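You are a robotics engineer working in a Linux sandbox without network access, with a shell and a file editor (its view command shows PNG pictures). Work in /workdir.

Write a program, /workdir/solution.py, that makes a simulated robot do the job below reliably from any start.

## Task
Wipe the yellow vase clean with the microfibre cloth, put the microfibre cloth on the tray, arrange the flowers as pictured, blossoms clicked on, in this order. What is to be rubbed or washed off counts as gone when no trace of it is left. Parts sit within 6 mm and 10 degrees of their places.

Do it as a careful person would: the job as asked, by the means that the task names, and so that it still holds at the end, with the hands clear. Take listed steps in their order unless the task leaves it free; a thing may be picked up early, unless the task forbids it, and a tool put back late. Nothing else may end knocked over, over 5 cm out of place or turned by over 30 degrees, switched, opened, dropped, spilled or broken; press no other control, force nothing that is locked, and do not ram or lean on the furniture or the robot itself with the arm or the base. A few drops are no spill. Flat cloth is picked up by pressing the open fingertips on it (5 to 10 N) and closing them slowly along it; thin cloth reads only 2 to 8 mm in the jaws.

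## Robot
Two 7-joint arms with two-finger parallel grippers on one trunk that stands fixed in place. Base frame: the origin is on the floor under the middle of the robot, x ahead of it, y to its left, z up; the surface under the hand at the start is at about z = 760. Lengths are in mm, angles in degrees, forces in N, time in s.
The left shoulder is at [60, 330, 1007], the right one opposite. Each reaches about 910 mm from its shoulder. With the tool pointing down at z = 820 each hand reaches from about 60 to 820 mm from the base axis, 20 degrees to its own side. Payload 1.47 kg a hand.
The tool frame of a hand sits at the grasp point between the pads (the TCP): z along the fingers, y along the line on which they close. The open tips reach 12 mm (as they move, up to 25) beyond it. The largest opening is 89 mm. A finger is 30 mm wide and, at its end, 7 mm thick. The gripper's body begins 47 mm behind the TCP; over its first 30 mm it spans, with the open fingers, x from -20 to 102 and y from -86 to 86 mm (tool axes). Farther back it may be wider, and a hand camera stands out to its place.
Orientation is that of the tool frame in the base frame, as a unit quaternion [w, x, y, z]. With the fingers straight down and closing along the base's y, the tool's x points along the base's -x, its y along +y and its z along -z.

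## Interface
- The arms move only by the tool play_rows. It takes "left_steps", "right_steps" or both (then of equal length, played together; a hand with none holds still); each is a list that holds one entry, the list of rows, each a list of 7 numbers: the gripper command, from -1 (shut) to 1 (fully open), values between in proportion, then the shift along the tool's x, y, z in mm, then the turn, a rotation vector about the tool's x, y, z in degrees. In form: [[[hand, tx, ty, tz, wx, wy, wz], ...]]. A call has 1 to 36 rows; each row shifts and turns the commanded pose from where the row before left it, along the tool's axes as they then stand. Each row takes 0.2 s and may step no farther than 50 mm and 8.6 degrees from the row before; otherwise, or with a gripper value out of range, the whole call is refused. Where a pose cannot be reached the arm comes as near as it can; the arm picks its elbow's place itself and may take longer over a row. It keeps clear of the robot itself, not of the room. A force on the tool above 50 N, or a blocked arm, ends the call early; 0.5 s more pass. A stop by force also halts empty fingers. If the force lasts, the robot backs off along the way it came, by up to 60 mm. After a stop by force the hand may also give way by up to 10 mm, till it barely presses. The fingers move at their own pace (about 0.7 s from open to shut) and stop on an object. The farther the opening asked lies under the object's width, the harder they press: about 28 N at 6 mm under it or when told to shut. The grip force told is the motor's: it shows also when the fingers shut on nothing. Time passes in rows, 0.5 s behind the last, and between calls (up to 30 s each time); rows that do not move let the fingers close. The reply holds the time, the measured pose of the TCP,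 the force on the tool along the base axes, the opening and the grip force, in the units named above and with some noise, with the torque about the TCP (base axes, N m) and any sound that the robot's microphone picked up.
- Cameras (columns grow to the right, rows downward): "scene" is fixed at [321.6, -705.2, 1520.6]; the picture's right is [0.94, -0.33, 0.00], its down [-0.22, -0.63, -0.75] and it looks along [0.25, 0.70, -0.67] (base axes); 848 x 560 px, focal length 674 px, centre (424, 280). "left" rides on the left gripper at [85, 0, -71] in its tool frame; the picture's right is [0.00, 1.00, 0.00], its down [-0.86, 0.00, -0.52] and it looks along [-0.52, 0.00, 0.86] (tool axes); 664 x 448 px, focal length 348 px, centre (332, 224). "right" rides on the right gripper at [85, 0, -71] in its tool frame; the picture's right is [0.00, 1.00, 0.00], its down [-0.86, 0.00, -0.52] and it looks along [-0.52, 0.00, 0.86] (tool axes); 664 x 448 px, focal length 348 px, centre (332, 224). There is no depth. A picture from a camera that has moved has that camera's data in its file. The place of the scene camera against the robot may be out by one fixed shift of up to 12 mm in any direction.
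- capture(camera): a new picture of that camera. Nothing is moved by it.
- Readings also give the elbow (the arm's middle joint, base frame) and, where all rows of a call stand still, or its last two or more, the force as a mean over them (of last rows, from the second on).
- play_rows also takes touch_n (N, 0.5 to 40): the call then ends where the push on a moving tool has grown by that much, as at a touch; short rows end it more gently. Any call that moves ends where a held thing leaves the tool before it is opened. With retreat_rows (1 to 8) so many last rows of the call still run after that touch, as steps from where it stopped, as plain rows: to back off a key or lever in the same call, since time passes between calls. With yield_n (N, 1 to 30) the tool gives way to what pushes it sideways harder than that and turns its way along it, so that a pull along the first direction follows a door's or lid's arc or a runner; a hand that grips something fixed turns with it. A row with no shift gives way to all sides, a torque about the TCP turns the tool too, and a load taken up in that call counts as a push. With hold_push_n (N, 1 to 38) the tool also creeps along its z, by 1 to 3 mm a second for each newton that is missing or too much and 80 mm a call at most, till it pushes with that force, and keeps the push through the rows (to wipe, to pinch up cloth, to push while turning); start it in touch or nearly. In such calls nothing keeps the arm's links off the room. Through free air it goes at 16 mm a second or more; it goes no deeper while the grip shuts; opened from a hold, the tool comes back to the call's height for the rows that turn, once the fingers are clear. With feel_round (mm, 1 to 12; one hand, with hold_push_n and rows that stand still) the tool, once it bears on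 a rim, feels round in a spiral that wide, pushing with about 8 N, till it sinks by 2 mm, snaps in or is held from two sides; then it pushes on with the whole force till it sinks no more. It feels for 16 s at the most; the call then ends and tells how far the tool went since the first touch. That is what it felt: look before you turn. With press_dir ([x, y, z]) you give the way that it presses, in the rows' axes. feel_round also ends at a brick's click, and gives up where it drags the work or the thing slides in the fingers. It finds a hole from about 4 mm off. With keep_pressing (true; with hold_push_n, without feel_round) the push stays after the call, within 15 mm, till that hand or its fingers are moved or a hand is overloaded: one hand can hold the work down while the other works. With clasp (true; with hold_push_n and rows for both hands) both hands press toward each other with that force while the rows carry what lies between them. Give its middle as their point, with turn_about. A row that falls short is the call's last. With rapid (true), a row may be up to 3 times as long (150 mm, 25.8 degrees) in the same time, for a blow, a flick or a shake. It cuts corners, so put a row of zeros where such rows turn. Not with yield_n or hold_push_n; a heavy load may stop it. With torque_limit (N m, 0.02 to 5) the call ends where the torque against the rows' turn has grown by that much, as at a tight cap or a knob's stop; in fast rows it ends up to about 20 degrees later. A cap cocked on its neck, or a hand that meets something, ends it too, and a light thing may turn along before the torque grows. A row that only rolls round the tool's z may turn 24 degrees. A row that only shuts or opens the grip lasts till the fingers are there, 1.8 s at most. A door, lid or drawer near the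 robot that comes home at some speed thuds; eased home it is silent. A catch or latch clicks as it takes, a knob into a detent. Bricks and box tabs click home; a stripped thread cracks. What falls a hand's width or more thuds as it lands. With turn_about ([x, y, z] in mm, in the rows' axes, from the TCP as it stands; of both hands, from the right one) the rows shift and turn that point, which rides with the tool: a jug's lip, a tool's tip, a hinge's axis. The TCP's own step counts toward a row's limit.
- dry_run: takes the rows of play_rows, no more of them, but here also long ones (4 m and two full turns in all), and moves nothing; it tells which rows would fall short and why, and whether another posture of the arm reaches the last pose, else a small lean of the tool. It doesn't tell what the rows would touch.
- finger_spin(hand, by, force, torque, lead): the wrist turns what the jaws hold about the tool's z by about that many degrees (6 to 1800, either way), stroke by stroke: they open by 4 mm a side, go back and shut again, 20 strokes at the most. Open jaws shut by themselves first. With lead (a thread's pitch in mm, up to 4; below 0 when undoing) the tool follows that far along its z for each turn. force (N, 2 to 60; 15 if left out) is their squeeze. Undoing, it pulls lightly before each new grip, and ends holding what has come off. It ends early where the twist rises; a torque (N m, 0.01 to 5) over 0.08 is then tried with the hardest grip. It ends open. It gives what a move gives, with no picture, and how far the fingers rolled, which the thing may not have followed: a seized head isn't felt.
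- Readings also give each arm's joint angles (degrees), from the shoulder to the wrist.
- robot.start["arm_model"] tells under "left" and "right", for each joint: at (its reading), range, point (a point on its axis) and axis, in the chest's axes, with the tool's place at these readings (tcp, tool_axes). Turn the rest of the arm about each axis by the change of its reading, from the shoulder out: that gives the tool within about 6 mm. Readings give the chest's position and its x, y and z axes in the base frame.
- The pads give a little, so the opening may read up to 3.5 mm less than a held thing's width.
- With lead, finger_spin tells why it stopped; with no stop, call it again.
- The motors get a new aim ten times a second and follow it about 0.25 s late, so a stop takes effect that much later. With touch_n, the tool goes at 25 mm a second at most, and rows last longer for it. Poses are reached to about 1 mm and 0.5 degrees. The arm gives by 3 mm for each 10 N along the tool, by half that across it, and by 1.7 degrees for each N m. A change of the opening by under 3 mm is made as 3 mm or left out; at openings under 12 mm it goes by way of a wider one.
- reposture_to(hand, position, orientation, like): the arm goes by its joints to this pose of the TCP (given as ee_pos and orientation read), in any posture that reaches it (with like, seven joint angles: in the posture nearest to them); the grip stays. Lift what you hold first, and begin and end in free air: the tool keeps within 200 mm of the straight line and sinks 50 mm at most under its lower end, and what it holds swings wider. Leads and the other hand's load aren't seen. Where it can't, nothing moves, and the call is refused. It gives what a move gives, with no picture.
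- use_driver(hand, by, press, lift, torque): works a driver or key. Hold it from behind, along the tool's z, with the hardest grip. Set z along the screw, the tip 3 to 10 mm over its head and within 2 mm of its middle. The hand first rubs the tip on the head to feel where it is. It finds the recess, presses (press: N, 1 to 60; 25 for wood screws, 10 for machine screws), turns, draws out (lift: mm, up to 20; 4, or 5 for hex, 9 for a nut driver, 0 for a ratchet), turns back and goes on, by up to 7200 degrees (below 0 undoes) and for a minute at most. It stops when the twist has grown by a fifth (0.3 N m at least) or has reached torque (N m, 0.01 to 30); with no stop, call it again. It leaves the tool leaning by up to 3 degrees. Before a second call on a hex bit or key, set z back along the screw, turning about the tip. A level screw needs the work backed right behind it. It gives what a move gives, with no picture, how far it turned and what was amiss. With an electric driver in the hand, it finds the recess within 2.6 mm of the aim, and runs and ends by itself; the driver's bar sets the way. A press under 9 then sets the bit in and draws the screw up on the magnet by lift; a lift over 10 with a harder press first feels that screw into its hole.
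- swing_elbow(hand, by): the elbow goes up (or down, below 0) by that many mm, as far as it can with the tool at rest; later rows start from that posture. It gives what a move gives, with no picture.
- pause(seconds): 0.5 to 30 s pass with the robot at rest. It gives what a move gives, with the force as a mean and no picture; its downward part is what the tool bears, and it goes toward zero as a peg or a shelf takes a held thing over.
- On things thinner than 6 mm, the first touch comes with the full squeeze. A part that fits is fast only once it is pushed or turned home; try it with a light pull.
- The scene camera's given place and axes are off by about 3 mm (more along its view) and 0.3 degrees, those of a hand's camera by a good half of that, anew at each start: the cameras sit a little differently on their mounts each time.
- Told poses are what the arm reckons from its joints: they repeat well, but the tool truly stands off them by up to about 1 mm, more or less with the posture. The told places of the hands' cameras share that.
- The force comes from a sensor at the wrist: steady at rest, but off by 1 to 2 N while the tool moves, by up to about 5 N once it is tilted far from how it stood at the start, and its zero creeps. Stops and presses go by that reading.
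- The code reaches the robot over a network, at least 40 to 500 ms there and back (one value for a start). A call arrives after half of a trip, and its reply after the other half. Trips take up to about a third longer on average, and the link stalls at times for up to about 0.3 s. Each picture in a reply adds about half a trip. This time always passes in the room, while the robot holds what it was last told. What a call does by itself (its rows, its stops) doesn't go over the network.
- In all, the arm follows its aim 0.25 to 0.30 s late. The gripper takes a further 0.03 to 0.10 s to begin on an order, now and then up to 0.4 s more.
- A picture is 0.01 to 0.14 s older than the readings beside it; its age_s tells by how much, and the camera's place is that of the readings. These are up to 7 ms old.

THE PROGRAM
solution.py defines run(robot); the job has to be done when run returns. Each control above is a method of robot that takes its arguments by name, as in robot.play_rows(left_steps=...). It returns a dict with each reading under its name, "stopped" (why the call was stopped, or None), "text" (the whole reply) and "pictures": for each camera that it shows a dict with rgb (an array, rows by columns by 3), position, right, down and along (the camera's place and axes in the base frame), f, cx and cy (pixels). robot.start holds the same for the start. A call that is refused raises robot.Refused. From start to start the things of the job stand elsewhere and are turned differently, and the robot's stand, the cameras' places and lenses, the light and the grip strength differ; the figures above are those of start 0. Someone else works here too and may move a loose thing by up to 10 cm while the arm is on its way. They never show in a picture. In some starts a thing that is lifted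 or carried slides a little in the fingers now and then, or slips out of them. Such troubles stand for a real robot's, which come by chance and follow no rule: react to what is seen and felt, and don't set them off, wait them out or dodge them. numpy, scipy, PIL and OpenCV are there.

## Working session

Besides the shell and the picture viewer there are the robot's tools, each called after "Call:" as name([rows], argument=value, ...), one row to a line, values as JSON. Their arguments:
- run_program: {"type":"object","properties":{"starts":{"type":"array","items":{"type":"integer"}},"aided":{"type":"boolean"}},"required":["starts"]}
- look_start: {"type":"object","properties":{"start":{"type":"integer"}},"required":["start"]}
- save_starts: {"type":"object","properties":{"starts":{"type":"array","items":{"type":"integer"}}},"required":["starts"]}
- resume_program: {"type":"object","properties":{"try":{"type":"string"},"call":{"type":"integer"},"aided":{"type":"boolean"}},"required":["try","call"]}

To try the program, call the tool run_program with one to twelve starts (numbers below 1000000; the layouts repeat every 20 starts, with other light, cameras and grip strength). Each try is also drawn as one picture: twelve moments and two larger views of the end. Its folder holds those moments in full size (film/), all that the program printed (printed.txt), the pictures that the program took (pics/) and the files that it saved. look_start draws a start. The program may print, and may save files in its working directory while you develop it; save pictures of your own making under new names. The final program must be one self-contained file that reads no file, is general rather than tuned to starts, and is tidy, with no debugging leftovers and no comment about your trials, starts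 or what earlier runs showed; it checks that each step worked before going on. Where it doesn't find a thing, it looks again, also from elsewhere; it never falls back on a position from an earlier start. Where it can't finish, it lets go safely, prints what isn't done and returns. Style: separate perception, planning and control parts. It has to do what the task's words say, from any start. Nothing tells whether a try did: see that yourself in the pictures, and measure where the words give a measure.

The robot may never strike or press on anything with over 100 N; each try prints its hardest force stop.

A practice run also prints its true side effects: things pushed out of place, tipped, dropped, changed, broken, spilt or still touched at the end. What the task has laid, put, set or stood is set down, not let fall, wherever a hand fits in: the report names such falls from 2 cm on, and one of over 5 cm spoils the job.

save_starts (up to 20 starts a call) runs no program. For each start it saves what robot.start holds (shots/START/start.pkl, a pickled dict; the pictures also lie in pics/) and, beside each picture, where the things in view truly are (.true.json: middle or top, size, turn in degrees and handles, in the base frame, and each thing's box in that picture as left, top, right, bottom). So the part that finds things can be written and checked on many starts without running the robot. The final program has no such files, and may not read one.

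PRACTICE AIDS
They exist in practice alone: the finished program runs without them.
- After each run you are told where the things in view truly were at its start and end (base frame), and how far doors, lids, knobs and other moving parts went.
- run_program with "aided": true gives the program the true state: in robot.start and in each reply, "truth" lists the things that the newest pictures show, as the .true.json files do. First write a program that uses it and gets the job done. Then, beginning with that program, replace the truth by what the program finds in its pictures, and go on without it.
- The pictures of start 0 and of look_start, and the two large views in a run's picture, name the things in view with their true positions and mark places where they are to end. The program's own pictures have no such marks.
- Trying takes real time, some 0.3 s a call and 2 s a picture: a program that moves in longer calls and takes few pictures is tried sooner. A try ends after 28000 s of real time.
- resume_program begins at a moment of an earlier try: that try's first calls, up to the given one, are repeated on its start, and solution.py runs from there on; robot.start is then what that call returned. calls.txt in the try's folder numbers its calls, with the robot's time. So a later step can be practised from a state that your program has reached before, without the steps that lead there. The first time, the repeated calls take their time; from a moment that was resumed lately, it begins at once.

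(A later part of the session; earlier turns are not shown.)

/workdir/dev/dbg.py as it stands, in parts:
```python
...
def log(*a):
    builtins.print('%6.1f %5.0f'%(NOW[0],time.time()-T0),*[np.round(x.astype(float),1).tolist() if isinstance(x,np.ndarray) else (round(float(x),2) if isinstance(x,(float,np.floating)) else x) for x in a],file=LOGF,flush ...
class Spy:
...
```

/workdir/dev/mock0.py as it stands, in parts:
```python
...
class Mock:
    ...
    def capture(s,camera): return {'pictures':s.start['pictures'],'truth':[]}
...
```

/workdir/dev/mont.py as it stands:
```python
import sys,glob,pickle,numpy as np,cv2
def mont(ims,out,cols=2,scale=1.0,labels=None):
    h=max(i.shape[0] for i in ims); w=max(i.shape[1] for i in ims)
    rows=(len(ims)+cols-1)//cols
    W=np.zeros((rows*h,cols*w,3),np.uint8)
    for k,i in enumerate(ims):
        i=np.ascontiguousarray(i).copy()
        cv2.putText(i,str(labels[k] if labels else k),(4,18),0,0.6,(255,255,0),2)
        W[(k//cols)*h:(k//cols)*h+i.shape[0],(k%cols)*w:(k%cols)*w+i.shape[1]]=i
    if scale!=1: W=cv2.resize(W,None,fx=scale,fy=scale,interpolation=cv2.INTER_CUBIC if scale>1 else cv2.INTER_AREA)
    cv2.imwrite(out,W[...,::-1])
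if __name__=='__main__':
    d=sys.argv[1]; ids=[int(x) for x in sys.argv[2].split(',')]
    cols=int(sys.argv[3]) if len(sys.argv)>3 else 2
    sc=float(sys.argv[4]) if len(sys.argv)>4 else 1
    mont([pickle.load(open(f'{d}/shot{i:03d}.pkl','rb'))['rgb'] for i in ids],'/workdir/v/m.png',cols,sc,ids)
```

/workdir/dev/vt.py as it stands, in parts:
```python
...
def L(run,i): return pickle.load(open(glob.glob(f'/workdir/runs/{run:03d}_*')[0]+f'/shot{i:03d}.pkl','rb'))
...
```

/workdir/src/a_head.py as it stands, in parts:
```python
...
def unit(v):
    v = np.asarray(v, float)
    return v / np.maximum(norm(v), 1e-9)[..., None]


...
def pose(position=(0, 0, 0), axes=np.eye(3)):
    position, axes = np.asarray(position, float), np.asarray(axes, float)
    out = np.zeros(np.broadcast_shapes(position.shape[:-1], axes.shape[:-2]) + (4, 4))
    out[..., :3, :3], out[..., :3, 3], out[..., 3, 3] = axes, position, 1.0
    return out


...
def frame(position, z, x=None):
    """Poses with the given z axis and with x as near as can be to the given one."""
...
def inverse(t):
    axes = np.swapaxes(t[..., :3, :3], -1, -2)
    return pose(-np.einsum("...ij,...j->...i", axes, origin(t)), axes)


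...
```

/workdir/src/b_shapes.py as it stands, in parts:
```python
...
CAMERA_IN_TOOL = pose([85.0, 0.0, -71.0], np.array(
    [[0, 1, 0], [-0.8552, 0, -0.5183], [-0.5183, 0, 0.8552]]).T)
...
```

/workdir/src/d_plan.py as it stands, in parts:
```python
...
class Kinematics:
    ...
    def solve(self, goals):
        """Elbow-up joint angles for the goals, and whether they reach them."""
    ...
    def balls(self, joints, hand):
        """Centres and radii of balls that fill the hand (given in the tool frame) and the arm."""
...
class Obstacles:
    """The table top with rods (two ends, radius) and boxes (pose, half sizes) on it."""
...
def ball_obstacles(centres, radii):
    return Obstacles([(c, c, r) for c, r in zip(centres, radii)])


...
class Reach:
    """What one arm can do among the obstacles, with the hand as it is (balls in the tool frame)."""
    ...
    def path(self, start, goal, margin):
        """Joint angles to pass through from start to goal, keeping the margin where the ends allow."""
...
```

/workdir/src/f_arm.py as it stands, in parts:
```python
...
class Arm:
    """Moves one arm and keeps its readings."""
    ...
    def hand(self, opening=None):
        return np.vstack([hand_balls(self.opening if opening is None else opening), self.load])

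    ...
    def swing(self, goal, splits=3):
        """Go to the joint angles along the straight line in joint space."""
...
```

View /workdir/v/m.png

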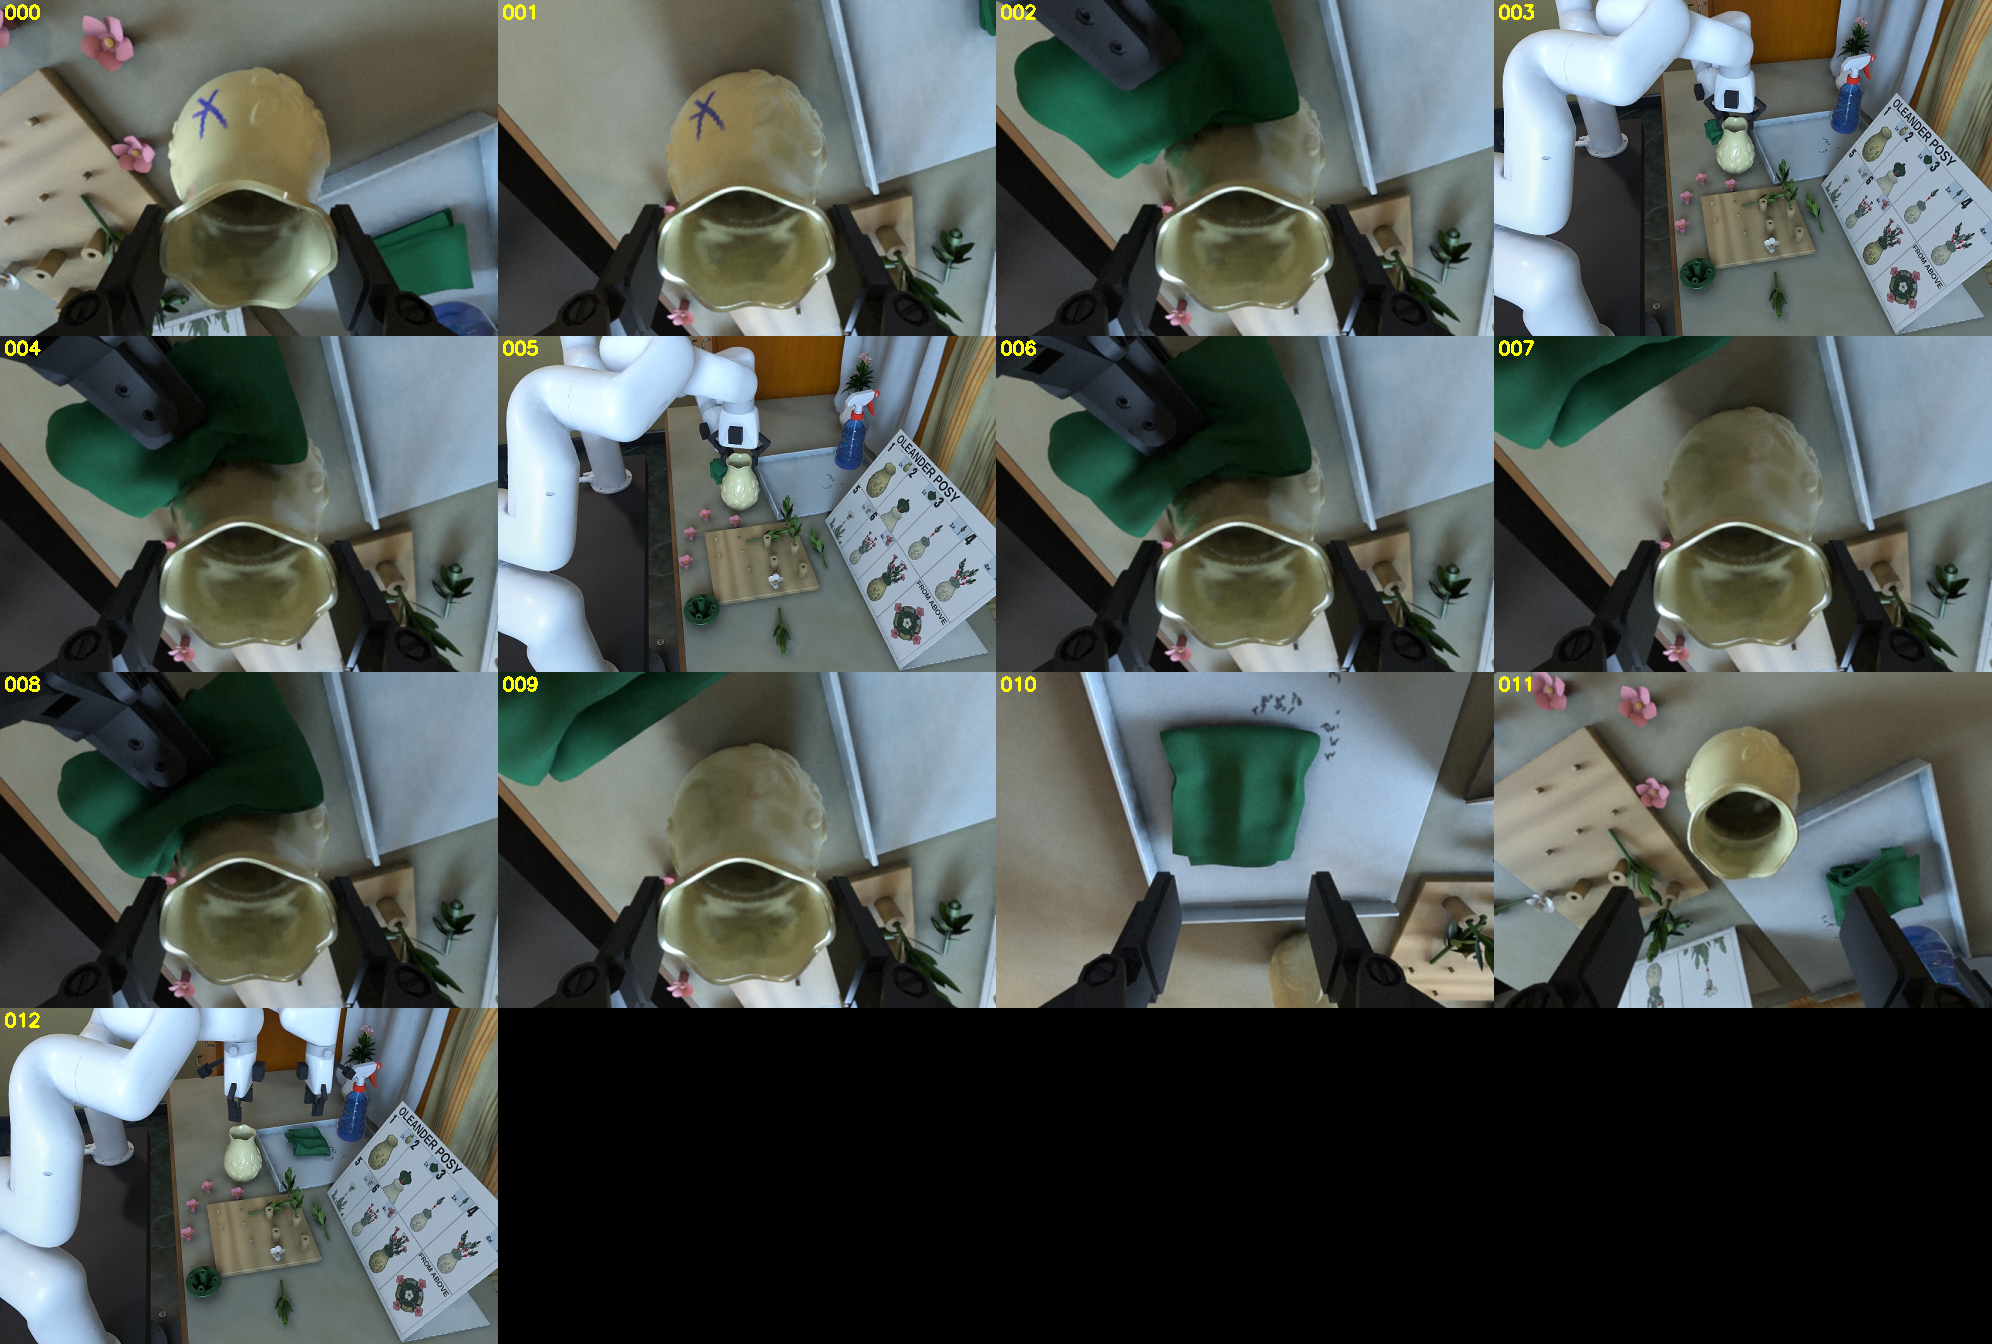

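```bash
cd /workdir/dev; cat > t5.py <<'E'
from vt import *
ims=[]
for i in (0,1,7,9,11):
    p=L(15,i); im=p['rgb'][30:270,200:460].astype(float)
    a=cv2.resize(im,None,fx=1.6,fy=1.6,interpolation=cv2.INTER_CUBIC).clip(0,255)
    b=cv2.GaussianBlur(a,(0,0),1.5)+4; d=np.log(b[...,2]/(b[...,0]+b[...,1])*2)
    d=np.clip((d+0.7)*300,0,255)
    ims.append(np.vstack([(255*(a/255)**0.7),np.dstack([d]*3)]).astype(np.uint8))
mont(ims,'/workdir/v/m.png',5)
E
python3 t5.py
```

```text
(no output)
```

View /workdir/v/m.png

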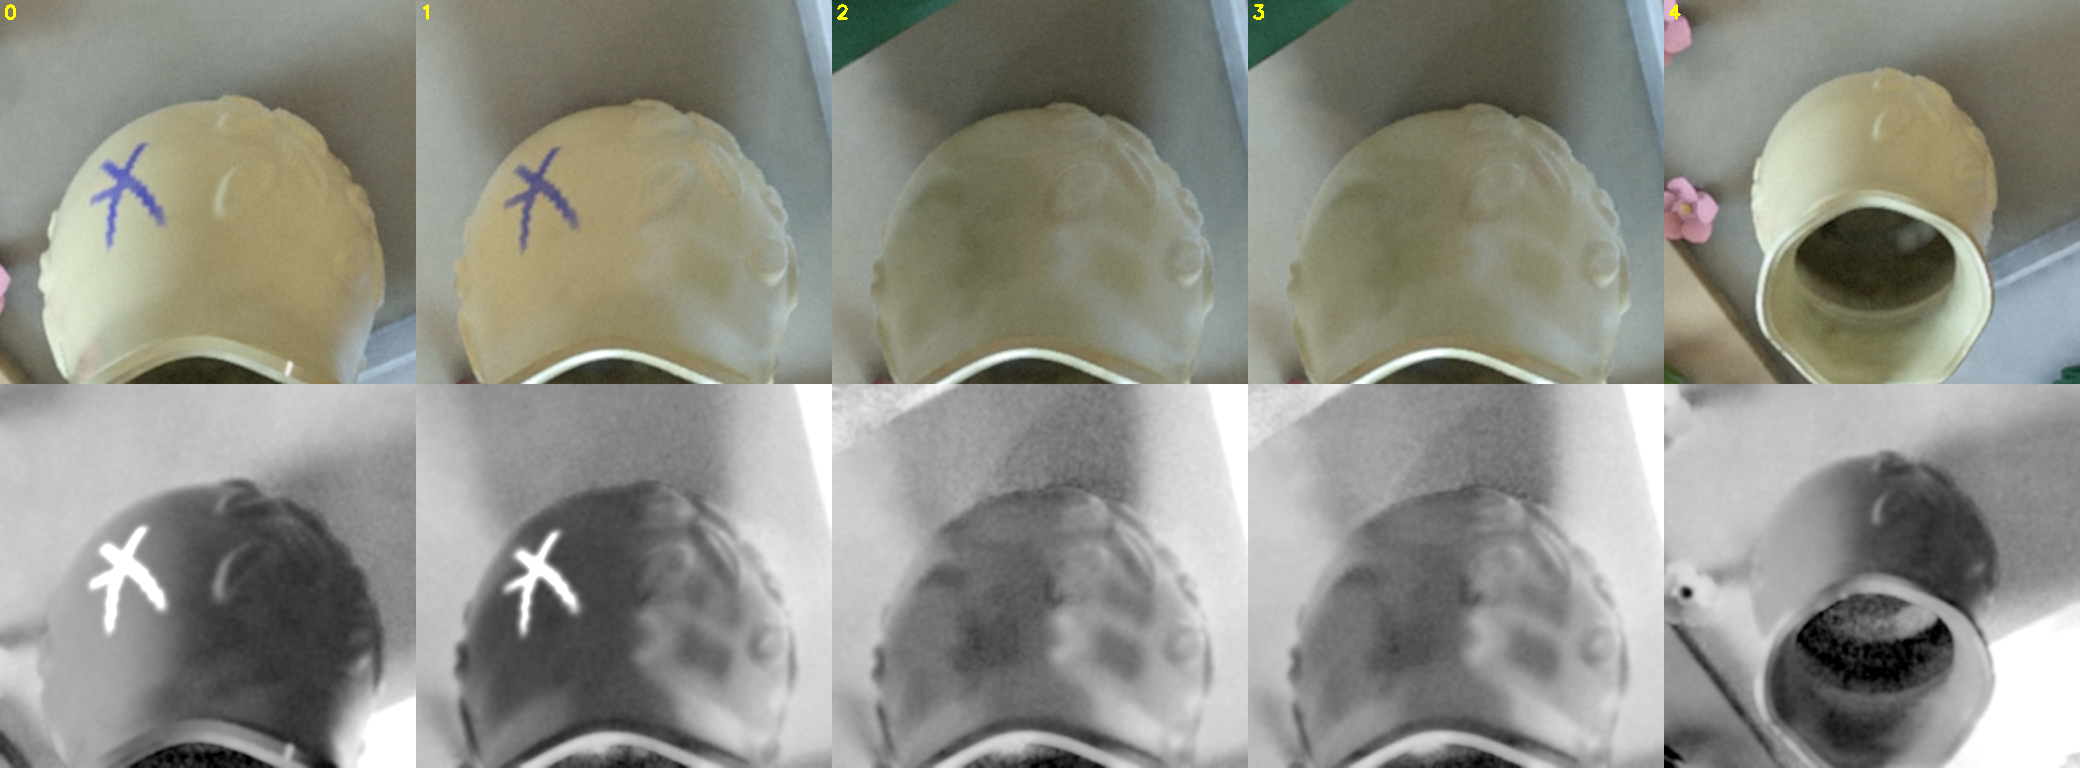

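```bash
cd /workdir/src; cat > ../dev/s1.py <<'E'
def camera_pose(position,along,up): 
    return frame(position,along,np.cross(along,up))@inverse(CAMERA_IN_TOOL)
def run(robot):
    robot=Spy(robot); pickle.dump(robot.start,open('start.pkl','wb'))
    L,R=Arm(robot,'left'),Arm(robot,'right')
    obs=Obstacles(boxes=[(pose((700,0,760)),np.array([480,900,270]))])
    def travel(a,b,T,margin=20):
        re=Reach(a.kinematics,a.hand(),obs+ball_obstacles(*b.balls()))
        q,ok=a.kinematics.solve(T[None])
        for w in re.path(a.joints,q[0],margin): a.swing(w)
    def view(a,b,x,y):
        p=np.array([x,y,1200.]); travel(a,b,camera_pose(p,-Z,unit((p-a.kinematics.points[0])*(1,1,0))+X)); robot.capture(camera=a.side)
    travel(R,L,frame((300,-400,1130),-Z,X))
    for x,y in ((370,70),(620,40),(640,250),(420,280)): view(L,R,x,y)
    travel(L,R,frame((300,400,1130),-Z,X))
    for x,y in ((330,-330),(560,-330),(570,-130),(330,-100)): view(R,L,x,y)
E
cat a_head.py b_shapes.py d_plan.py f_arm.py ../dev/dbg.py ../dev/s1.py > ../solution.py; python3 ../dev/mock0.py 16 | cut -c1-150 | grep -v shot
```

```text
   3.8     0    #1 repo r [300.0, -400.0, 1130.0] F [0, 0, 0] w 88.8 q [-16, -42, 0, 125, 0, 97, -16]   
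   8.7     0    #2 repo l [336.3, 82.3, 1095.2] F [0, 0, 0] w 88.8 q [43, -43, 5, 143, -13, 53, 32]   
  10.7     0    #4 repo l [585.1, 48.5, 1095.2] F [0, 0, 0] w 88.8 q [31, 1, 0, 107, -13, 43, 24]   
  12.2     0    #6 repo l [604.2, 252.5, 1095.2] F [0, 0, 0] w 88.8 q [8, -9, 0, 117, -4, 40, 7]   
  14.2     0    #8 repo l [384.2, 282.5, 1095.2] F [0, 0, 0] w 88.8 q [9, -56, 1, 150, -2, 55, 6]   
  16.1     0    #10 repo l [300.0, 400.0, 1130.0] F [0, 0, 0] w 88.8 q [-16, -42, 0, 125, 0, 97, -16]   
  17.9     0    #11 repo r [294.1, -330.0, 1095.2] F [0, 0, 0] w 88.8 q [0, -78, 0, 156, 0, 71, 0]   
  20.1     0    #13 repo r [524.1, -330.0, 1095.2] F [0, 0, 0] w 88.8 q [0, -26, 0, 133, 0, 42, 0]   
  21.6     0    #15 repo r [534.7, -136.7, 1095.2] F [0, 0, 0] w 88.8 q [22, -15, 2, 124, -10, 42, 19]   
  23.5     0    #17 repo r [296.3, -112.4, 1095.2] F [0, 0, 0] w 88.8 q [45, -55, 5, 148, -12, 59, 33]   
```

Call:
run_program(starts=[20,24,25,26,29,30,31,32,33,34,35,39], aided=true)

```text
start 20: the program ran to its end; ended at 27 s after 18 calls; force stops 0; side effects: none; picture: runs/016_start20/film.png
truly, at the start (base frame, mm): microfibre cloth middle [769.0, 206.0, 775.0], its own corners [[709.0, 265.0, 768.0], [707.0, 256.0, 774.0], [699.0, 253.0, 780.0], [715.0, 266.0, 785.0]], 27% lying open; yellow vase middle [543.0, 91.0, 832.0], turned -90.0 degrees; tray top [807.0, 175.0, 765.0], turned -86.0 degrees; stem holder middle [458.0, -207.0, 800.0], turned -88.0 degrees; sprig middle [434.0, -112.0, 785.0], turned -21.0 degrees; sprig middle [613.0, -181.0, 785.0], turned 136.0 degrees; sprig middle [674.0, -263.0, 772.0], turned -21.0 degrees; sprig middle [562.0, -294.0, 771.0], turned 105.0 degrees; sprig middle [538.0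, -60.0, 785.0], turned 130.0 degrees; white blossom middle [358.0, -66.0, 771.0], turned -10.0 degrees; pink blossom middle [454.0, 112.0, 771.0], turned 100.0 degrees; pink blossom middle [422.0, -277.0, 771.0], turned 89.0 degrees; pink blossom middle [391.0, -9.0, 771.0], turned -115.0 degrees; pink blossom middle [529.0, -237.0, 783.0], turned -179.0 degrees; flower stand middle [536.0, -136.0, 780.0], turned -88.0 degrees
truly, at the end (base frame, mm): microfibre cloth middle [769.0, 206.0, 775.0], its own corners [[709.0, 265.0, 768.0], [707.0, 256.0, 774.0], [699.0, 253.0, 780.0], [715.0, 266.0, 785.0]], 27% lying open; yellow vase middle [543.0, 91.0, 832.0], turned -90.0 degrees; tray top [807.0, 175.0, 765.0], turned -86.0 degrees; stem holder middle [458.0, -207.0, 800.0], turned -88.0 degrees; sprig middle [434.0, -112.0, 785.0], turned -21.0 degrees; sprig middle [613.0, -181.0, 785.0], turned 136.0 degrees; sprig middle [674.0, -263.0, 772.0], turned -21.0 degrees; sprig middle [562.0, -294.0, 771.0], turned 105.0 degrees; sprig middle [538.0, -60.0, 785.0], turned 130.0 degrees; white blossom middle [358.0, -66.0, 771.0], turned -10.0 degrees; pink blossom middle [454.0, 112.0, 771.0], turned 100.0 degrees; pink blossom middle [422.0, -277.0, 771.0], turned 89.0 degrees; pink blossom middle [391.0, -9.0, 771.0], turned -115.0 degrees; pink blossom middle [529.0, -237.0, 783.0], turned -179.0 degrees; flower stand middle [536.0, -136.0, 780.0], turned -88.0 degrees
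truly, parts that move: nozzle turns from 0 (shut) to 90 (open) degrees: 0 at the start, 0 to 0 on the way, 0 at the end

start 24: the program ran to its end; ended at 27 s after 18 calls; force stops 0; side effects: none; picture: runs/016_start24/film.png
truly, at the start (base frame, mm): microfibre cloth middle [628.0, 49.0, 775.0], its own corners [[572.0, 112.0, 768.0], [569.0, 103.0, 774.0], [561.0, 101.0, 780.0], [577.0, 113.0, 785.0]], 28% lying open; yellow vase middle [365.0, 13.0, 832.0], turned -89.0 degrees; tray top [664.0, 15.0, 765.0], turned -90.0 degrees; stem holder middle [241.0, -333.0, 788.0], turned 3.0 degrees; sprig middle [436.0, -174.0, 785.0], turned 59.0 degrees; sprig middle [497.0, -441.0, 783.0], turned -13.0 degrees; sprig middle [511.0, -275.0, 780.0], turned -88.0 degrees; sprig middle [269.0, -196.0, 780.0], turned 39.0 degrees; sprig middle [346.0, -245.0, 783.0], turned 37.0 degrees; white blossom middle [254.0, -250.0, 771.0], turned -143.0 degrees; pink blossom middle [297.0, -83.0, 771.0], turned 26.0 degrees; pink blossom middle [408.0, -86.0, 771.0], turned 97.0 degrees; pink blossom middle [351.0, -93.0, 771.0], turned -4.0 degrees; pink blossom middle [338.0, -378.0, 771.0], turned 91.0 degrees; flower stand middle [390.0, -240.0, 780.0], turned -90.0 degrees; spray head middle [777.0, 76.0, 890.0], turned -178.0 degrees
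truly, at the end (base frame, mm): microfibre cloth middle [628.0, 49.0, 775.0], its own corners [[572.0, 112.0, 768.0], [569.0, 103.0, 774.0], [561.0, 101.0, 780.0], [577.0, 113.0, 785.0]], 28% lying open; yellow vase middle [365.0, 13.0, 832.0], turned -89.0 degrees; tray top [664.0, 15.0, 765.0], turned -90.0 degrees; stem holder middle [241.0, -333.0, 788.0], turned 3.0 degrees; sprig middle [436.0, -174.0, 785.0], turned 59.0 degrees; sprig middle [497.0, -441.0, 783.0], turned -13.0 degrees; sprig middle [511.0, -275.0, 780.0], turned -88.0 degrees; sprig middle [269.0, -196.0, 780.0], turned 39.0 degrees; sprig middle [346.0, -245.0, 783.0], turned 37.0 degrees; white blossom middle [254.0, -250.0, 771.0], turned -143.0 degrees; pink blossom middle [297.0, -83.0, 771.0], turned 26.0 degrees; pink blossom middle [408.0, -86.0, 771.0], turned 97.0 degrees; pink blossom middle [351.0, -93.0, 771.0], turned -4.0 degrees; pink blossom middle [338.0, -378.0, 771.0], turned 91.0 degrees; flower stand middle [390.0, -240.0, 780.0], turned -90.0 degrees
truly, parts that move: nozzle turns from 0 (shut) to 90 (open) degrees: 0 at the start, 0 to 0 on the way, 0 at the end

start 25: the program ran to its end; ended at 27 s after 18 calls; force stops 0; side effects: none; picture: runs/016_start25/film.png
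truly, at the start (base frame, mm): microfibre cloth middle [718.0, 266.0, 775.0], its own corners [[665.0, 331.0, 768.0], [662.0, 322.0, 774.0], [654.0, 320.0, 780.0], [670.0, 332.0, 785.0]], 27% lying open; yellow vase middle [488.0, 224.0, 832.0], turned -88.0 degrees; tray top [753.0, 231.0, 765.0], turned -92.0 degrees; stem holder middle [324.0, -120.0, 788.0], turned -66.0 degrees; sprig middle [523.0, -67.0, 831.0], turned 108.0 degrees; sprig middle [630.0, 24.0, 773.0], turned 0.0 degrees; sprig middle [646.0, -54.0, 772.0], turned 38.0 degrees; sprig middle [318.0, 136.0, 772.0], turned 136.0 degrees; sprig middle [463.0, -156.0, 777.0], turned 57.0 degrees; white blossom middle [425.0, -61.0, 783.0], turned 151.0 degrees; pink blossom middle [317.0, -3.0, 771.0], turned -77.0 degrees; pink blossom middle [523.0, 104.0, 771.0], turned -108.0 degrees; pink blossom middle [435.0, 52.0, 783.0], turned -173.0 degrees; pink blossom middle [359.0, 58.0, 771.0], turned -41.0 degrees; flower stand middle [490.0, -40.0, 780.0], turned -90.0 degrees; spray head middle [868.0, 288.0, 890.0], turned 180.0 degrees
truly, at the end (base frame, mm): microfibre cloth middle [718.0, 266.0, 775.0], its own corners [[665.0, 331.0, 768.0], [662.0, 322.0, 774.0], [654.0, 320.0, 780.0], [670.0, 332.0, 785.0]], 27% lying open; yellow vase middle [488.0, 224.0, 832.0], turned -88.0 degrees; tray top [753.0, 231.0, 765.0], turned -92.0 degrees; stem holder middle [324.0, -120.0, 788.0], turned -66.0 degrees; sprig middle [523.0, -67.0, 831.0], turned 108.0 degrees; sprig middle [630.0, 24.0, 773.0], turned 0.0 degrees; sprig middle [646.0, -54.0, 772.0], turned 38.0 degrees; sprig middle [318.0, 136.0, 772.0], turned 136.0 degrees; sprig middle [463.0, -156.0, 777.0], turned 57.0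 degrees; white blossom middle [425.0, -61.0, 783.0], turned 151.0 degrees; pink blossom middle [317.0, -3.0, 771.0], turned -77.0 degrees; pink blossom middle [523.0, 104.0, 771.0], turned -108.0 degrees; pink blossom middle [435.0, 52.0, 783.0], turned -173.0 degrees; pink blossom middle [359.0, 58.0, 771.0], turned -41.0 degrees; flower stand middle [490.0, -40.0, 780.0], turned -90.0 degrees
truly, parts that move: nozzle turns from 0 (shut) to 90 (open) degrees: 0 at the start, 0 to 0 on the way, 0 at the end

start 26: the program ran to its end; ended at 24 s after 18 calls; force stops 0; side effects: none; picture: runs/016_start26/film.png
truly, at the start (base frame, mm): microfibre cloth middle [728.0, 99.0, 775.0], its own corners [[672.0, 162.0, 768.0], [669.0, 153.0, 774.0], [661.0, 151.0, 780.0], [677.0, 162.0, 785.0]], 28% lying open; yellow vase middle [496.0, 46.0, 832.0], turned -86.0 degrees; tray top [764.0, 65.0, 765.0], turned -90.0 degrees; stem holder middle [414.0, -319.0, 794.0], turned -12.0 degrees; sprig middle [418.0, 145.0, 773.0], turned -86.0 degrees; sprig middle [623.0, -201.0, 783.0], turned 105.0 degrees; sprig middle [578.0, -281.0, 781.0], turned -91.0 degrees; sprig middle [468.0, -150.0, 783.0], turned 35.0 degrees; sprig middle [545.0, -315.0, 773.0], turned 124.0 degrees; white blossom middle [336.0, -96.0, 771.0], turned -119.0 degrees; pink blossom middle [539.0, -61.0, 771.0], turned -67.0 degrees; pink blossom middle [404.0, 75.0, 771.0], turned -103.0 degrees; pink blossom middle [355.0, 6.0, 771.0], turned 116.0 degrees; pink blossom middle [312.0, -197.0, 771.0], turned 51.0 degrees; flower stand middle [490.0, -190.0, 780.0], turned -90.0 degrees; oleander posy leaflet middle [788.0, -322.0, 893.0], turned -92.0 degrees
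truly, at the end (base frame, mm): microfibre cloth middle [728.0, 99.0, 775.0], its own corners [[672.0, 162.0, 768.0], [669.0, 153.0, 774.0], [661.0, 151.0, 780.0], [677.0, 162.0, 785.0]], 28% lying open; yellow vase middle [496.0, 46.0, 832.0], turned -86.0 degrees; tray top [764.0, 65.0, 765.0], turned -90.0 degrees; stem holder middle [414.0, -319.0, 794.0], turned -12.0 degrees; sprig middle [418.0, 145.0, 773.0], turned -86.0 degrees; sprig middle [623.0, -201.0, 783.0], turned 105.0 degrees; sprig middle [578.0, -281.0, 781.0], turned -91.0 degrees; sprig middle [468.0, -150.0, 783.0], turned 35.0 degrees; sprig middle [545.0, -315.0, 773.0], turned 124.0 degrees; white blossom middle [336.0, -96.0, 771.0], turned -119.0 degrees; pink blossom middle [539.0, -61.0, 771.0], turned -67.0 degrees; pink blossom middle [404.0, 75.0, 771.0], turned -103.0 degrees; pink blossom middle [355.0, 6.0, 771.0], turned 116.0 degrees; pink blossom middle [312.0, -197.0, 771.0], turned 51.0 degrees; flower stand middle [490.0, -190.0, 780.0], turned -90.0 degrees
truly, parts that move: nozzle turns from 0 (shut) to 90 (open) degrees: 0 at the start, 0 to 0 on the way, 0 at the end

start 29: the program ran to its end; ended at 32 s after 18 calls; force stops 0; side effects: none; picture: runs/016_start29/film.png
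truly, at the start (base frame, mm): microfibre cloth middle [628.0, 199.0, 775.0], its own corners [[572.0, 262.0, 768.0], [569.0, 253.0, 774.0], [561.0, 251.0, 780.0], [577.0, 263.0, 785.0]], 28% lying open; yellow vase middle [382.0, 163.0, 832.0], turned -89.0 degrees; tray top [664.0, 165.0, 765.0], turned -90.0 degrees; stem holder middle [227.0, -148.0, 788.0], turned -102.0 degrees; sprig middle [264.0, 72.0, 773.0], turned 11.0 degrees; sprig middle [560.0, -51.0, 776.0], turned -21.0 degrees; sprig middle [482.0, -245.0, 773.0], turned -51.0 degrees; sprig middle [286.0, -217.0, 773.0], turned 111.0 degrees; sprig middle [369.0, -243.0, 771.0], turned -134.0 degrees; white blossom middle [360.0, -267.0, 769.0], turned 14.0 degrees; pink blossom middle [421.0, -83.0, 783.0], turned -111.0 degrees; pink blossom middle [329.0, -19.0, 783.0], turned -137.0 degrees; pink blossom middle [263.0, 20.0, 771.0], turned -91.0 degrees; pink blossom middle [443.0, 57.0, 771.0], turned 38.0 degrees; flower stand middle [390.0, -90.0, 780.0], turned -90.0 degrees; spray head middle [777.0, 226.0, 890.0], turned -178.0 degrees
truly, at the end (base frame, mm): microfibre cloth middle [628.0, 199.0, 775.0], its own corners [[572.0, 262.0, 768.0], [569.0, 253.0, 774.0], [561.0, 251.0, 780.0], [577.0, 263.0, 785.0]], 28% lying open; yellow vase middle [382.0, 163.0, 832.0], turned -89.0 degrees; tray top [664.0, 165.0, 765.0], turned -90.0 degrees; stem holder middle [227.0, -148.0, 788.0], turned -102.0 degrees; sprig middle [264.0, 72.0, 773.0], turned 11.0 degrees; sprig middle [560.0, -51.0, 776.0], turned -21.0 degrees; sprig middle [482.0, -245.0, 773.0], turned -51.0 degrees; sprig middle [286.0, -217.0, 773.0], turned 111.0 degrees; sprig middle [369.0, -243.0, 771.0],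 turned -134.0 degrees; white blossom middle [360.0, -267.0, 769.0], turned 14.0 degrees; pink blossom middle [421.0, -83.0, 783.0], turned -111.0 degrees; pink blossom middle [329.0, -19.0, 783.0], turned -137.0 degrees; pink blossom middle [263.0, 20.0, 771.0], turned -91.0 degrees; pink blossom middle [443.0, 57.0, 771.0], turned 38.0 degrees; flower stand middle [390.0, -90.0, 780.0], turned -90.0 degrees
truly, parts that move: nozzle turns from 0 (shut) to 90 (open) degrees: 0 at the start, 0 to 0 on the way, 0 at the end

start 30: the program ran to its end; ended at 24 s after 18 calls; force stops 0; side effects: none; picture: runs/016_start30/film.png
truly, at the start (base frame, mm): microfibre cloth middle [728.0, 199.0, 775.0], its own corners [[672.0, 262.0, 768.0], [669.0, 253.0, 774.0], [661.0, 251.0, 780.0], [677.0, 262.0, 785.0]], 28% lying open; yellow vase middle [502.0, 141.0, 832.0], turned -87.0 degrees; tray top [764.0, 165.0, 765.0], turned -90.0 degrees; stem holder middle [405.0, -250.0, 788.0], turned 29.0 degrees; sprig middle [328.0, 17.0, 772.0], turned -11.0 degrees; sprig middle [590.0, -127.0, 780.0], turned -119.0 degrees; sprig middle [586.0, -181.0, 785.0], turned 80.0 degrees; sprig middle [558.0, 45.0, 777.0], turned -178.0 degrees; sprig middle [300.0, -133.0, 773.0], turned 171.0 degrees; white blossom middle [399.0, 116.0, 771.0], turned 70.0 degrees; pink blossom middle [453.0, -71.0, 783.0], turned -152.0 degrees; pink blossom middle [341.0, -187.0, 771.0], turned 143.0 degrees; pink blossom middle [528.0, -224.0, 771.0], turned 7.0 degrees; pink blossom middle [619.0, -16.0, 771.0], turned 8.0 degrees; flower stand middle [490.0, -90.0, 780.0], turned -90.0 degrees
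truly, at the end (base frame, mm): microfibre cloth middle [728.0, 199.0, 775.0], its own corners [[672.0, 262.0, 768.0], [669.0, 253.0, 774.0], [661.0, 251.0, 780.0], [677.0, 262.0, 785.0]], 28% lying open; yellow vase middle [502.0, 141.0, 832.0], turned -87.0 degrees; tray top [764.0, 165.0, 765.0], turned -90.0 degrees; stem holder middle [405.0, -250.0, 788.0], turned 29.0 degrees; sprig middle [328.0, 17.0, 772.0], turned -11.0 degrees; sprig middle [590.0, -127.0, 780.0], turned -119.0 degrees; sprig middle [586.0, -181.0, 785.0], turned 80.0 degrees; sprig middle [558.0, 45.0, 777.0], turned -178.0 degrees; sprig middle [300.0, -133.0, 773.0], turned 171.0 degrees; white blossom middle [399.0, 116.0, 771.0], turned 70.0 degrees; pink blossom middle [453.0, -71.0, 783.0], turned -152.0 degrees; pink blossom middle [341.0, -187.0, 771.0], turned 143.0 degrees; pink blossom middle [528.0, -224.0, 771.0], turned 7.0 degrees; pink blossom middle [619.0, -16.0, 771.0], turned 8.0 degrees; flower stand middle [490.0, -90.0, 780.0], turned -90.0 degrees
truly, parts that move: nozzle turns from 0 (shut) to 90 (open) degrees: 0 at the start, 0 to 0 on the way, 0 at the end

start 31: the program ran to its end; ended at 33 s after 18 calls; force stops 0; side effects: none; picture: runs/016_start31/film.png
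truly, at the start (base frame, mm): microfibre cloth middle [762.0, 284.0, 775.0], its own corners [[708.0, 349.0, 768.0], [705.0, 340.0, 774.0], [697.0, 338.0, 780.0], [713.0, 349.0, 785.0]], 27% lying open; yellow vase middle [538.0, 211.0, 832.0], turned -94.0 degrees; tray top [797.0, 249.0, 765.0], turned -92.0 degrees; stem holder middle [396.0, -150.0, 794.0], turned 73.0 degrees; sprig middle [437.0, 81.0, 776.0], turned 143.0 degrees; sprig middle [585.0, -99.0, 784.0], turned 142.0 degrees; sprig middle [632.0, -10.0, 796.0], turned 114.0 degrees; sprig middle [637.0, 91.0, 777.0], turned 112.0 degrees; sprig middle [707.0, 1.0, 772.0], turned -137.0 degrees; white blossom middle [382.0, -25.0, 771.0], turned 178.0 degrees; pink blossom middle [499.0, 66.0, 783.0], turned 12.0 degrees; pink blossom middle [530.0, -185.0, 771.0], turned -17.0 degrees; pink blossom middle [531.0, -127.0, 783.0], turned -169.0 degrees; pink blossom middle [581.0, -31.0, 783.0], turned -108.0 degrees
truly, at the end (base frame, mm): microfibre cloth middle [762.0, 284.0, 775.0], its own corners [[708.0, 349.0, 768.0], [705.0, 340.0, 774.0], [697.0, 338.0, 780.0], [713.0, 349.0, 785.0]], 27% lying open; yellow vase middle [538.0, 211.0, 832.0], turned -94.0 degrees; tray top [797.0, 249.0, 765.0], turned -92.0 degrees; stem holder middle [396.0, -150.0, 794.0], turned 73.0 degrees; sprig middle [437.0, 81.0, 776.0], turned 143.0 degrees; sprig middle [585.0, -99.0, 784.0], turned 142.0 degrees; sprig middle [632.0, -10.0, 796.0], turned 114.0 degrees; sprig middle [637.0, 91.0, 777.0], turned 112.0 degrees; sprig middle [707.0, 1.0, 772.0], turned -137.0 degrees; white blossom middle [382.0, -25.0, 771.0], turned 178.0 degrees; pink blossom middle [499.0, 66.0, 783.0], turned 12.0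 degrees; pink blossom middle [530.0, -185.0, 771.0], turned -17.0 degrees; pink blossom middle [531.0, -127.0, 783.0], turned -169.0 degrees; pink blossom middle [581.0, -31.0, 783.0], turned -108.0 degrees; flower stand middle [540.0, -40.0, 780.0], turned -90.0 degrees
truly, parts that move: nozzle turns from 0 (shut) to 90 (open) degrees: 0 at the start, 0 to 0 on the way, 0 at the end

start 32: the program ran to its end; ended at 21 s after 18 calls; force stops 0; side effects: none; picture: runs/016_start32/film.png
truly, at the start (base frame, mm): microfibre cloth middle [778.0, 49.0, 775.0], its own corners [[722.0, 112.0, 768.0], [719.0, 103.0, 774.0], [711.0, 101.0, 780.0], [727.0, 112.0, 785.0]], 28% lying open; yellow vase middle [554.0, 5.0, 832.0], turned -86.0 degrees; tray top [814.0, 15.0, 765.0], turned -90.0 degrees; stem holder middle [476.0, -411.0, 788.0], turned -157.0 degrees; sprig middle [532.0, -386.0, 775.0], turned 48.0 degrees; sprig middle [651.0, -222.0, 785.0], turned -138.0 degrees; sprig middle [717.0, -370.0, 773.0], turned -172.0 degrees; sprig middle [567.0, -305.0, 785.0], turned -83.0 degrees; sprig middle [390.0, -111.0, 773.0], turned -29.0 degrees; white blossom middle [384.0, -232.0, 771.0], turned -138.0 degrees; pink blossom middle [457.0, -280.0, 783.0], turned 135.0 degrees; pink blossom middle [422.0, -15.0, 771.0], turned 6.0 degrees; pink blossom middle [597.0, -252.0, 783.0], turned 154.0 degrees; pink blossom middle [355.0, -142.0, 771.0], turned -18.0 degrees; flower stand middle [540.0, -240.0, 780.0], turned -90.0 degrees
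truly, at the end (base frame, mm): microfibre cloth middle [778.0, 49.0, 775.0], its own corners [[722.0, 112.0, 768.0], [719.0, 103.0, 774.0], [711.0, 101.0, 780.0], [727.0, 112.0, 785.0]], 28% lying open; yellow vase middle [554.0, 5.0, 832.0], turned -86.0 degrees; tray top [814.0, 15.0, 765.0], turned -90.0 degrees; stem holder middle [476.0, -411.0, 788.0], turned -157.0 degrees; sprig middle [532.0, -386.0, 775.0], turned 48.0 degrees; sprig middle [651.0, -222.0, 785.0], turned -138.0 degrees; sprig middle [717.0, -370.0, 773.0], turned -172.0 degrees; sprig middle [567.0, -305.0, 785.0], turned -83.0 degrees; sprig middle [390.0, -111.0, 773.0], turned -29.0 degrees; white blossom middle [384.0, -232.0, 771.0], turned -138.0 degrees; pink blossom middle [457.0, -280.0, 783.0], turned 135.0 degrees; pink blossom middle [422.0, -15.0, 771.0], turned 6.0 degrees; pink blossom middle [597.0, -252.0, 783.0], turned 154.0 degrees; pink blossom middle [355.0, -142.0, 771.0], turned -18.0 degrees; flower stand middle [540.0, -240.0, 780.0], turned -90.0 degrees
truly, parts that move: nozzle turns from 0 (shut) to 90 (open) degrees: 0 at the start, 0 to 0 on the way, 0 at the end

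start 33: the program ran to its end; ended at 26 s after 18 calls; force stops 0; side effects: none; picture: runs/016_start33/film.png
truly, at the start (base frame, mm): microfibre cloth middle [717.0, 183.0, 775.0], its own corners [[667.0, 251.0, 768.0], [663.0, 242.0, 774.0], [655.0, 241.0, 780.0], [672.0, 251.0, 785.0]], 27% lying open; yellow vase middle [475.0, 91.0, 832.0], turned -93.0 degrees; tray top [751.0, 147.0, 765.0], turned -95.0 degrees; stem holder middle [433.0, -273.0, 795.0], turned -148.0 degrees; sprig middle [316.0, -156.0, 773.0], turned 17.0 degrees; sprig middle [580.0, -116.0, 783.0], turned 54.0 degrees; sprig middle [626.0, -91.0, 779.0], turned 97.0 degrees; sprig middle [291.0, -87.0, 770.0], turned 65.0 degrees; sprig middle [439.0, -15.0, 773.0], turned 146.0 degrees; white blossom middle [381.0, 76.0, 771.0], turned 75.0 degrees; pink blossom middle [310.0, -221.0, 771.0], turned 127.0 degrees; pink blossom middle [380.0, -173.0, 783.0], turned -95.0 degrees; pink blossom middle [520.0, -223.0, 783.0], turned -162.0 degrees; pink blossom middle [502.0, -24.0, 771.0], turned -2.0 degrees; flower stand middle [487.0, -147.0, 780.0], turned -90.0 degrees
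truly, at the end (base frame, mm): microfibre cloth middle [717.0, 183.0, 775.0], its own corners [[667.0, 251.0, 768.0], [663.0, 242.0, 774.0], [655.0, 241.0, 780.0], [672.0, 251.0, 785.0]], 27% lying open; yellow vase middle [475.0, 91.0, 832.0], turned -93.0 degrees; tray top [751.0, 147.0, 765.0], turned -95.0 degrees; stem holder middle [433.0, -273.0, 795.0], turned -148.0 degrees; sprig middle [316.0, -156.0, 773.0], turned 17.0 degrees; sprig middle [580.0, -116.0, 783.0], turned 54.0 degrees; sprig middle [626.0, -91.0, 779.0], turned 97.0 degrees; sprig middle [291.0, -87.0, 770.0], turned 65.0 degrees; sprig middle [439.0, -15.0, 773.0], turned 146.0 degrees; white blossom middle [381.0, 76.0, 771.0], turned 75.0 degrees; pink blossom middle [310.0, -221.0, 771.0], turned 127.0 degrees; pink blossom middle [380.0, -173.0, 783.0], turned -95.0 degrees; pink blossom middle [520.0, -223.0, 783.0], turned -162.0 degrees; pink blossom middle [502.0, -24.0, 771.0], turned -2.0 degrees; flower stand middle [487.0, -147.0, 780.0], turned -90.0 degrees
truly, parts that move: nozzle turns from 0 (shut) to 90 (open) degrees: 0 at the start, 0 to 0 on the way, 0 at the end

start 34: the program ran to its end; ended at 34 s after 18 calls; force stops 0; side effects: none; picture: runs/016_start34/film.png
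truly, at the start (base frame, mm): microfibre cloth middle [660.0, 183.0, 775.0], its own corners [[601.0, 245.0, 768.0], [599.0, 235.0, 774.0], [591.0, 233.0, 780.0], [607.0, 245.0, 785.0]], 27% lying open; yellow vase middle [430.0, 84.0, 832.0], turned -104.0 degrees; tray top [697.0, 152.0, 765.0], turned -88.0 degrees; stem holder middle [279.0, -215.0, 788.0], turned 100.0 degrees; sprig middle [342.0, -7.0, 771.0], turned 99.0 degrees; sprig middle [529.0, -174.0, 785.0], turned 66.0 degrees; sprig middle [540.0, -331.0, 771.0], turned 6.0 degrees; sprig middle [472.0, -168.0, 831.0], turned -12.0 degrees; sprig middle [434.0, -302.0, 771.0], turned -38.0 degrees; white blossom middle [315.0, 79.0, 771.0], turned -114.0 degrees; pink blossom middle [300.0, -102.0, 771.0], turned 80.0 degrees; pink blossom middle [369.0, -98.0, 783.0], turned 28.0 degrees; pink blossom middle [471.0, -20.0, 771.0], turned 99.0 degrees; pink blossom middle [276.0, 2.0, 771.0], turned -86.0 degrees; flower stand middle [440.0, -140.0, 780.0], turned -90.0 degrees
truly, at the end (base frame, mm): microfibre cloth middle [660.0, 183.0, 775.0], its own corners [[601.0, 245.0, 768.0], [599.0, 235.0, 774.0], [591.0, 233.0, 780.0], [607.0, 245.0, 785.0]], 27% lying open; yellow vase middle [430.0, 84.0, 832.0], turned -104.0 degrees; tray top [697.0, 152.0, 765.0], turned -88.0 degrees; stem holder middle [279.0, -215.0, 788.0], turned 100.0 degrees; sprig middle [342.0, -7.0, 771.0], turned 99.0 degrees; sprig middle [529.0, -174.0, 785.0], turned 66.0 degrees; sprig middle [540.0, -331.0, 771.0], turned 6.0 degrees; sprig middle [472.0, -168.0, 831.0], turned -12.0 degrees; sprig middle [434.0, -302.0, 771.0], turned -38.0 degrees; white blossom middle [315.0, 79.0, 771.0], turned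 -114.0 degrees; pink blossom middle [300.0, -102.0, 771.0], turned 80.0 degrees; pink blossom middle [369.0, -98.0, 783.0], turned 28.0 degrees; pink blossom middle [471.0, -20.0, 771.0], turned 99.0 degrees; pink blossom middle [276.0, 2.0, 771.0], turned -86.0 degrees; flower stand middle [440.0, -140.0, 780.0], turned -90.0 degrees
truly, parts that move: nozzle turns from 0 (shut) to 90 (open) degrees: 0 at the start, 0 to 0 on the way, 0 at the end

start 35: the program ran to its end; ended at 29 s after 18 calls; force stops 0; side effects: none; picture: runs/016_start35/film.png
truly, at the start (base frame, mm): microfibre cloth middle [628.0, 49.0, 775.0], its own corners [[572.0, 112.0, 768.0], [569.0, 103.0, 774.0], [561.0, 101.0, 780.0], [577.0, 113.0, 785.0]], 28% lying open; yellow vase middle [383.0, -27.0, 832.0], turned -79.0 degrees; tray top [664.0, 15.0, 765.0], turned -90.0 degrees; stem holder middle [211.0, -315.0, 788.0], turned 157.0 degrees; sprig middle [292.0, -310.0, 785.0], turned 5.0 degrees; sprig middle [565.0, -358.0, 771.0], turned 101.0 degrees; sprig middle [503.0, -345.0, 776.0], turned 155.0 degrees; sprig middle [408.0, -169.0, 781.0], turned 30.0 degrees; sprig middle [310.0, -247.0, 785.0], turned 3.0 degrees; white blossom middle [254.0, -44.0, 771.0], turned -175.0 degrees; pink blossom middle [539.0, -155.0, 771.0], turned 77.0 degrees; pink blossom middle [209.0, -130.0, 771.0], turned 157.0 degrees; pink blossom middle [207.0, -201.0, 771.0], turned -159.0 degrees; pink blossom middle [342.0, -413.0, 771.0], turned -160.0 degrees; flower stand middle [377.0, -259.0, 780.0], turned -89.0 degrees; spray head middle [777.0, 76.0, 890.0], turned -178.0 degrees
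truly, at the end (base frame, mm): microfibre cloth middle [628.0, 49.0, 775.0], its own corners [[572.0, 112.0, 768.0], [569.0, 103.0, 774.0], [561.0, 101.0, 780.0], [577.0, 113.0, 785.0]], 28% lying open; yellow vase middle [383.0, -27.0, 832.0], turned -79.0 degrees; tray top [664.0, 15.0, 765.0], turned -90.0 degrees; stem holder middle [211.0, -315.0, 788.0], turned 157.0 degrees; sprig middle [292.0, -310.0, 785.0], turned 5.0 degrees; sprig middle [565.0, -358.0, 771.0], turned 101.0 degrees; sprig middle [503.0, -345.0, 776.0], turned 155.0 degrees; sprig middle [408.0, -169.0, 781.0], turned 30.0 degrees; sprig middle [310.0, -247.0, 785.0], turned 3.0 degrees; white blossom middle [254.0, -44.0, 771.0], turned -175.0 degrees; pink blossom middle [539.0, -155.0, 771.0], turned 77.0 degrees; pink blossom middle [209.0, -130.0, 771.0], turned 157.0 degrees; pink blossom middle [207.0, -201.0, 771.0], turned -159.0 degrees; pink blossom middle [342.0, -413.0, 771.0], turned -160.0 degrees; flower stand middle [377.0, -259.0, 780.0], turned -89.0 degrees
truly, parts that move: nozzle turns from 0 (shut) to 90 (open) degrees: 0 at the start, 0 to 0 on the way, 0 at the end

start 39: the program ran to its end; ended at 26 s after 18 calls; force stops 0; side effects: none; picture: runs/016_start39/film.png
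truly, at the start (base frame, mm): microfibre cloth middle [660.0, 269.0, 775.0], its own corners [[601.0, 329.0, 768.0], [599.0, 320.0, 774.0], [591.0, 317.0, 780.0], [606.0, 330.0, 785.0]], 27% lying open; yellow vase middle [427.0, 227.0, 832.0], turned -103.0 degrees; tray top [697.0, 237.0, 765.0], turned -87.0 degrees; stem holder middle [392.0, -117.0, 800.0], turned 171.0 degrees; sprig middle [328.0, -10.0, 784.0], turned -110.0 degrees; sprig middle [608.0, 10.0, 772.0], turned -49.0 degrees; sprig middle [574.0, -170.0, 771.0], turned 145.0 degrees; sprig middle [283.0, 81.0, 772.0], turned -177.0 degrees; sprig middle [375.0, -238.0, 773.0], turned -33.0 degrees; white blossom middle [432.0, 45.0, 783.0], turned 160.0 degrees; pink blossom middle [279.0, -168.0, 771.0], turned -65.0 degrees; pink blossom middle [405.0, -22.0, 783.0], turned -90.0 degrees; pink blossom middle [496.0, 40.0, 783.0], turned 123.0 degrees; pink blossom middle [281.0, -113.0, 771.0], turned -82.0 degrees; flower stand middle [440.0, -40.0, 780.0], turned -90.0 degrees; spray head middle [807.0, 304.0, 890.0], turned -175.0 degrees
truly, at the end (base frame, mm): microfibre cloth middle [660.0, 269.0, 775.0], its own corners [[601.0, 329.0, 768.0], [599.0, 320.0, 774.0], [591.0, 317.0, 780.0], [606.0, 330.0, 785.0]], 27% lying open; yellow vase middle [427.0, 227.0, 832.0], turned -103.0 degrees; tray top [697.0, 237.0, 765.0], turned -87.0 degrees; stem holder middle [392.0, -117.0, 800.0], turned 171.0 degrees; sprig middle [328.0, -10.0, 784.0], turned -110.0 degrees; sprig middle [608.0, 10.0, 772.0], turned -49.0 degrees; sprig middle [574.0, -170.0, 771.0], turned 145.0 degrees; sprig middle [283.0, 81.0, 772.0], turned -177.0 degrees; sprig middle [375.0, -238.0, 773.0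], turned -33.0 degrees; white blossom middle [432.0, 45.0, 783.0], turned 160.0 degrees; pink blossom middle [279.0, -168.0, 771.0], turned -65.0 degrees; pink blossom middle [405.0, -22.0, 783.0], turned -90.0 degrees; pink blossom middle [496.0, 40.0, 783.0], turned 123.0 degrees; pink blossom middle [281.0, -113.0, 771.0], turned -82.0 degrees; flower stand middle [440.0, -40.0, 780.0], turned -90.0 degrees
truly, parts that move: nozzle turns from 0 (shut) to 90 (open) degrees: 0 at the start, 0 to 0 on the way, 0 at the end
```

```bash
cd /workdir/dev; tail -qn1 ../runs/016*/log.txt; grep -h REFUS ../runs/016*/log.txt
```

```text
  26.6    60    #18 shot 7 right
  26.1    53    #18 shot 7 right
  26.6    56    #18 shot 7 right
  24.2    50    #18 shot 7 right
  31.4    62    #18 shot 7 right
  23.4    49    #18 shot 7 right
  31.6    60    #18 shot 7 right
  20.9    46    #18 shot 7 right
  25.6    61    #18 shot 7 right
  32.6    62    #18 shot 7 right
  28.4    64    #18 shot 7 right
  25.5    60    #18 shot 7 right
```

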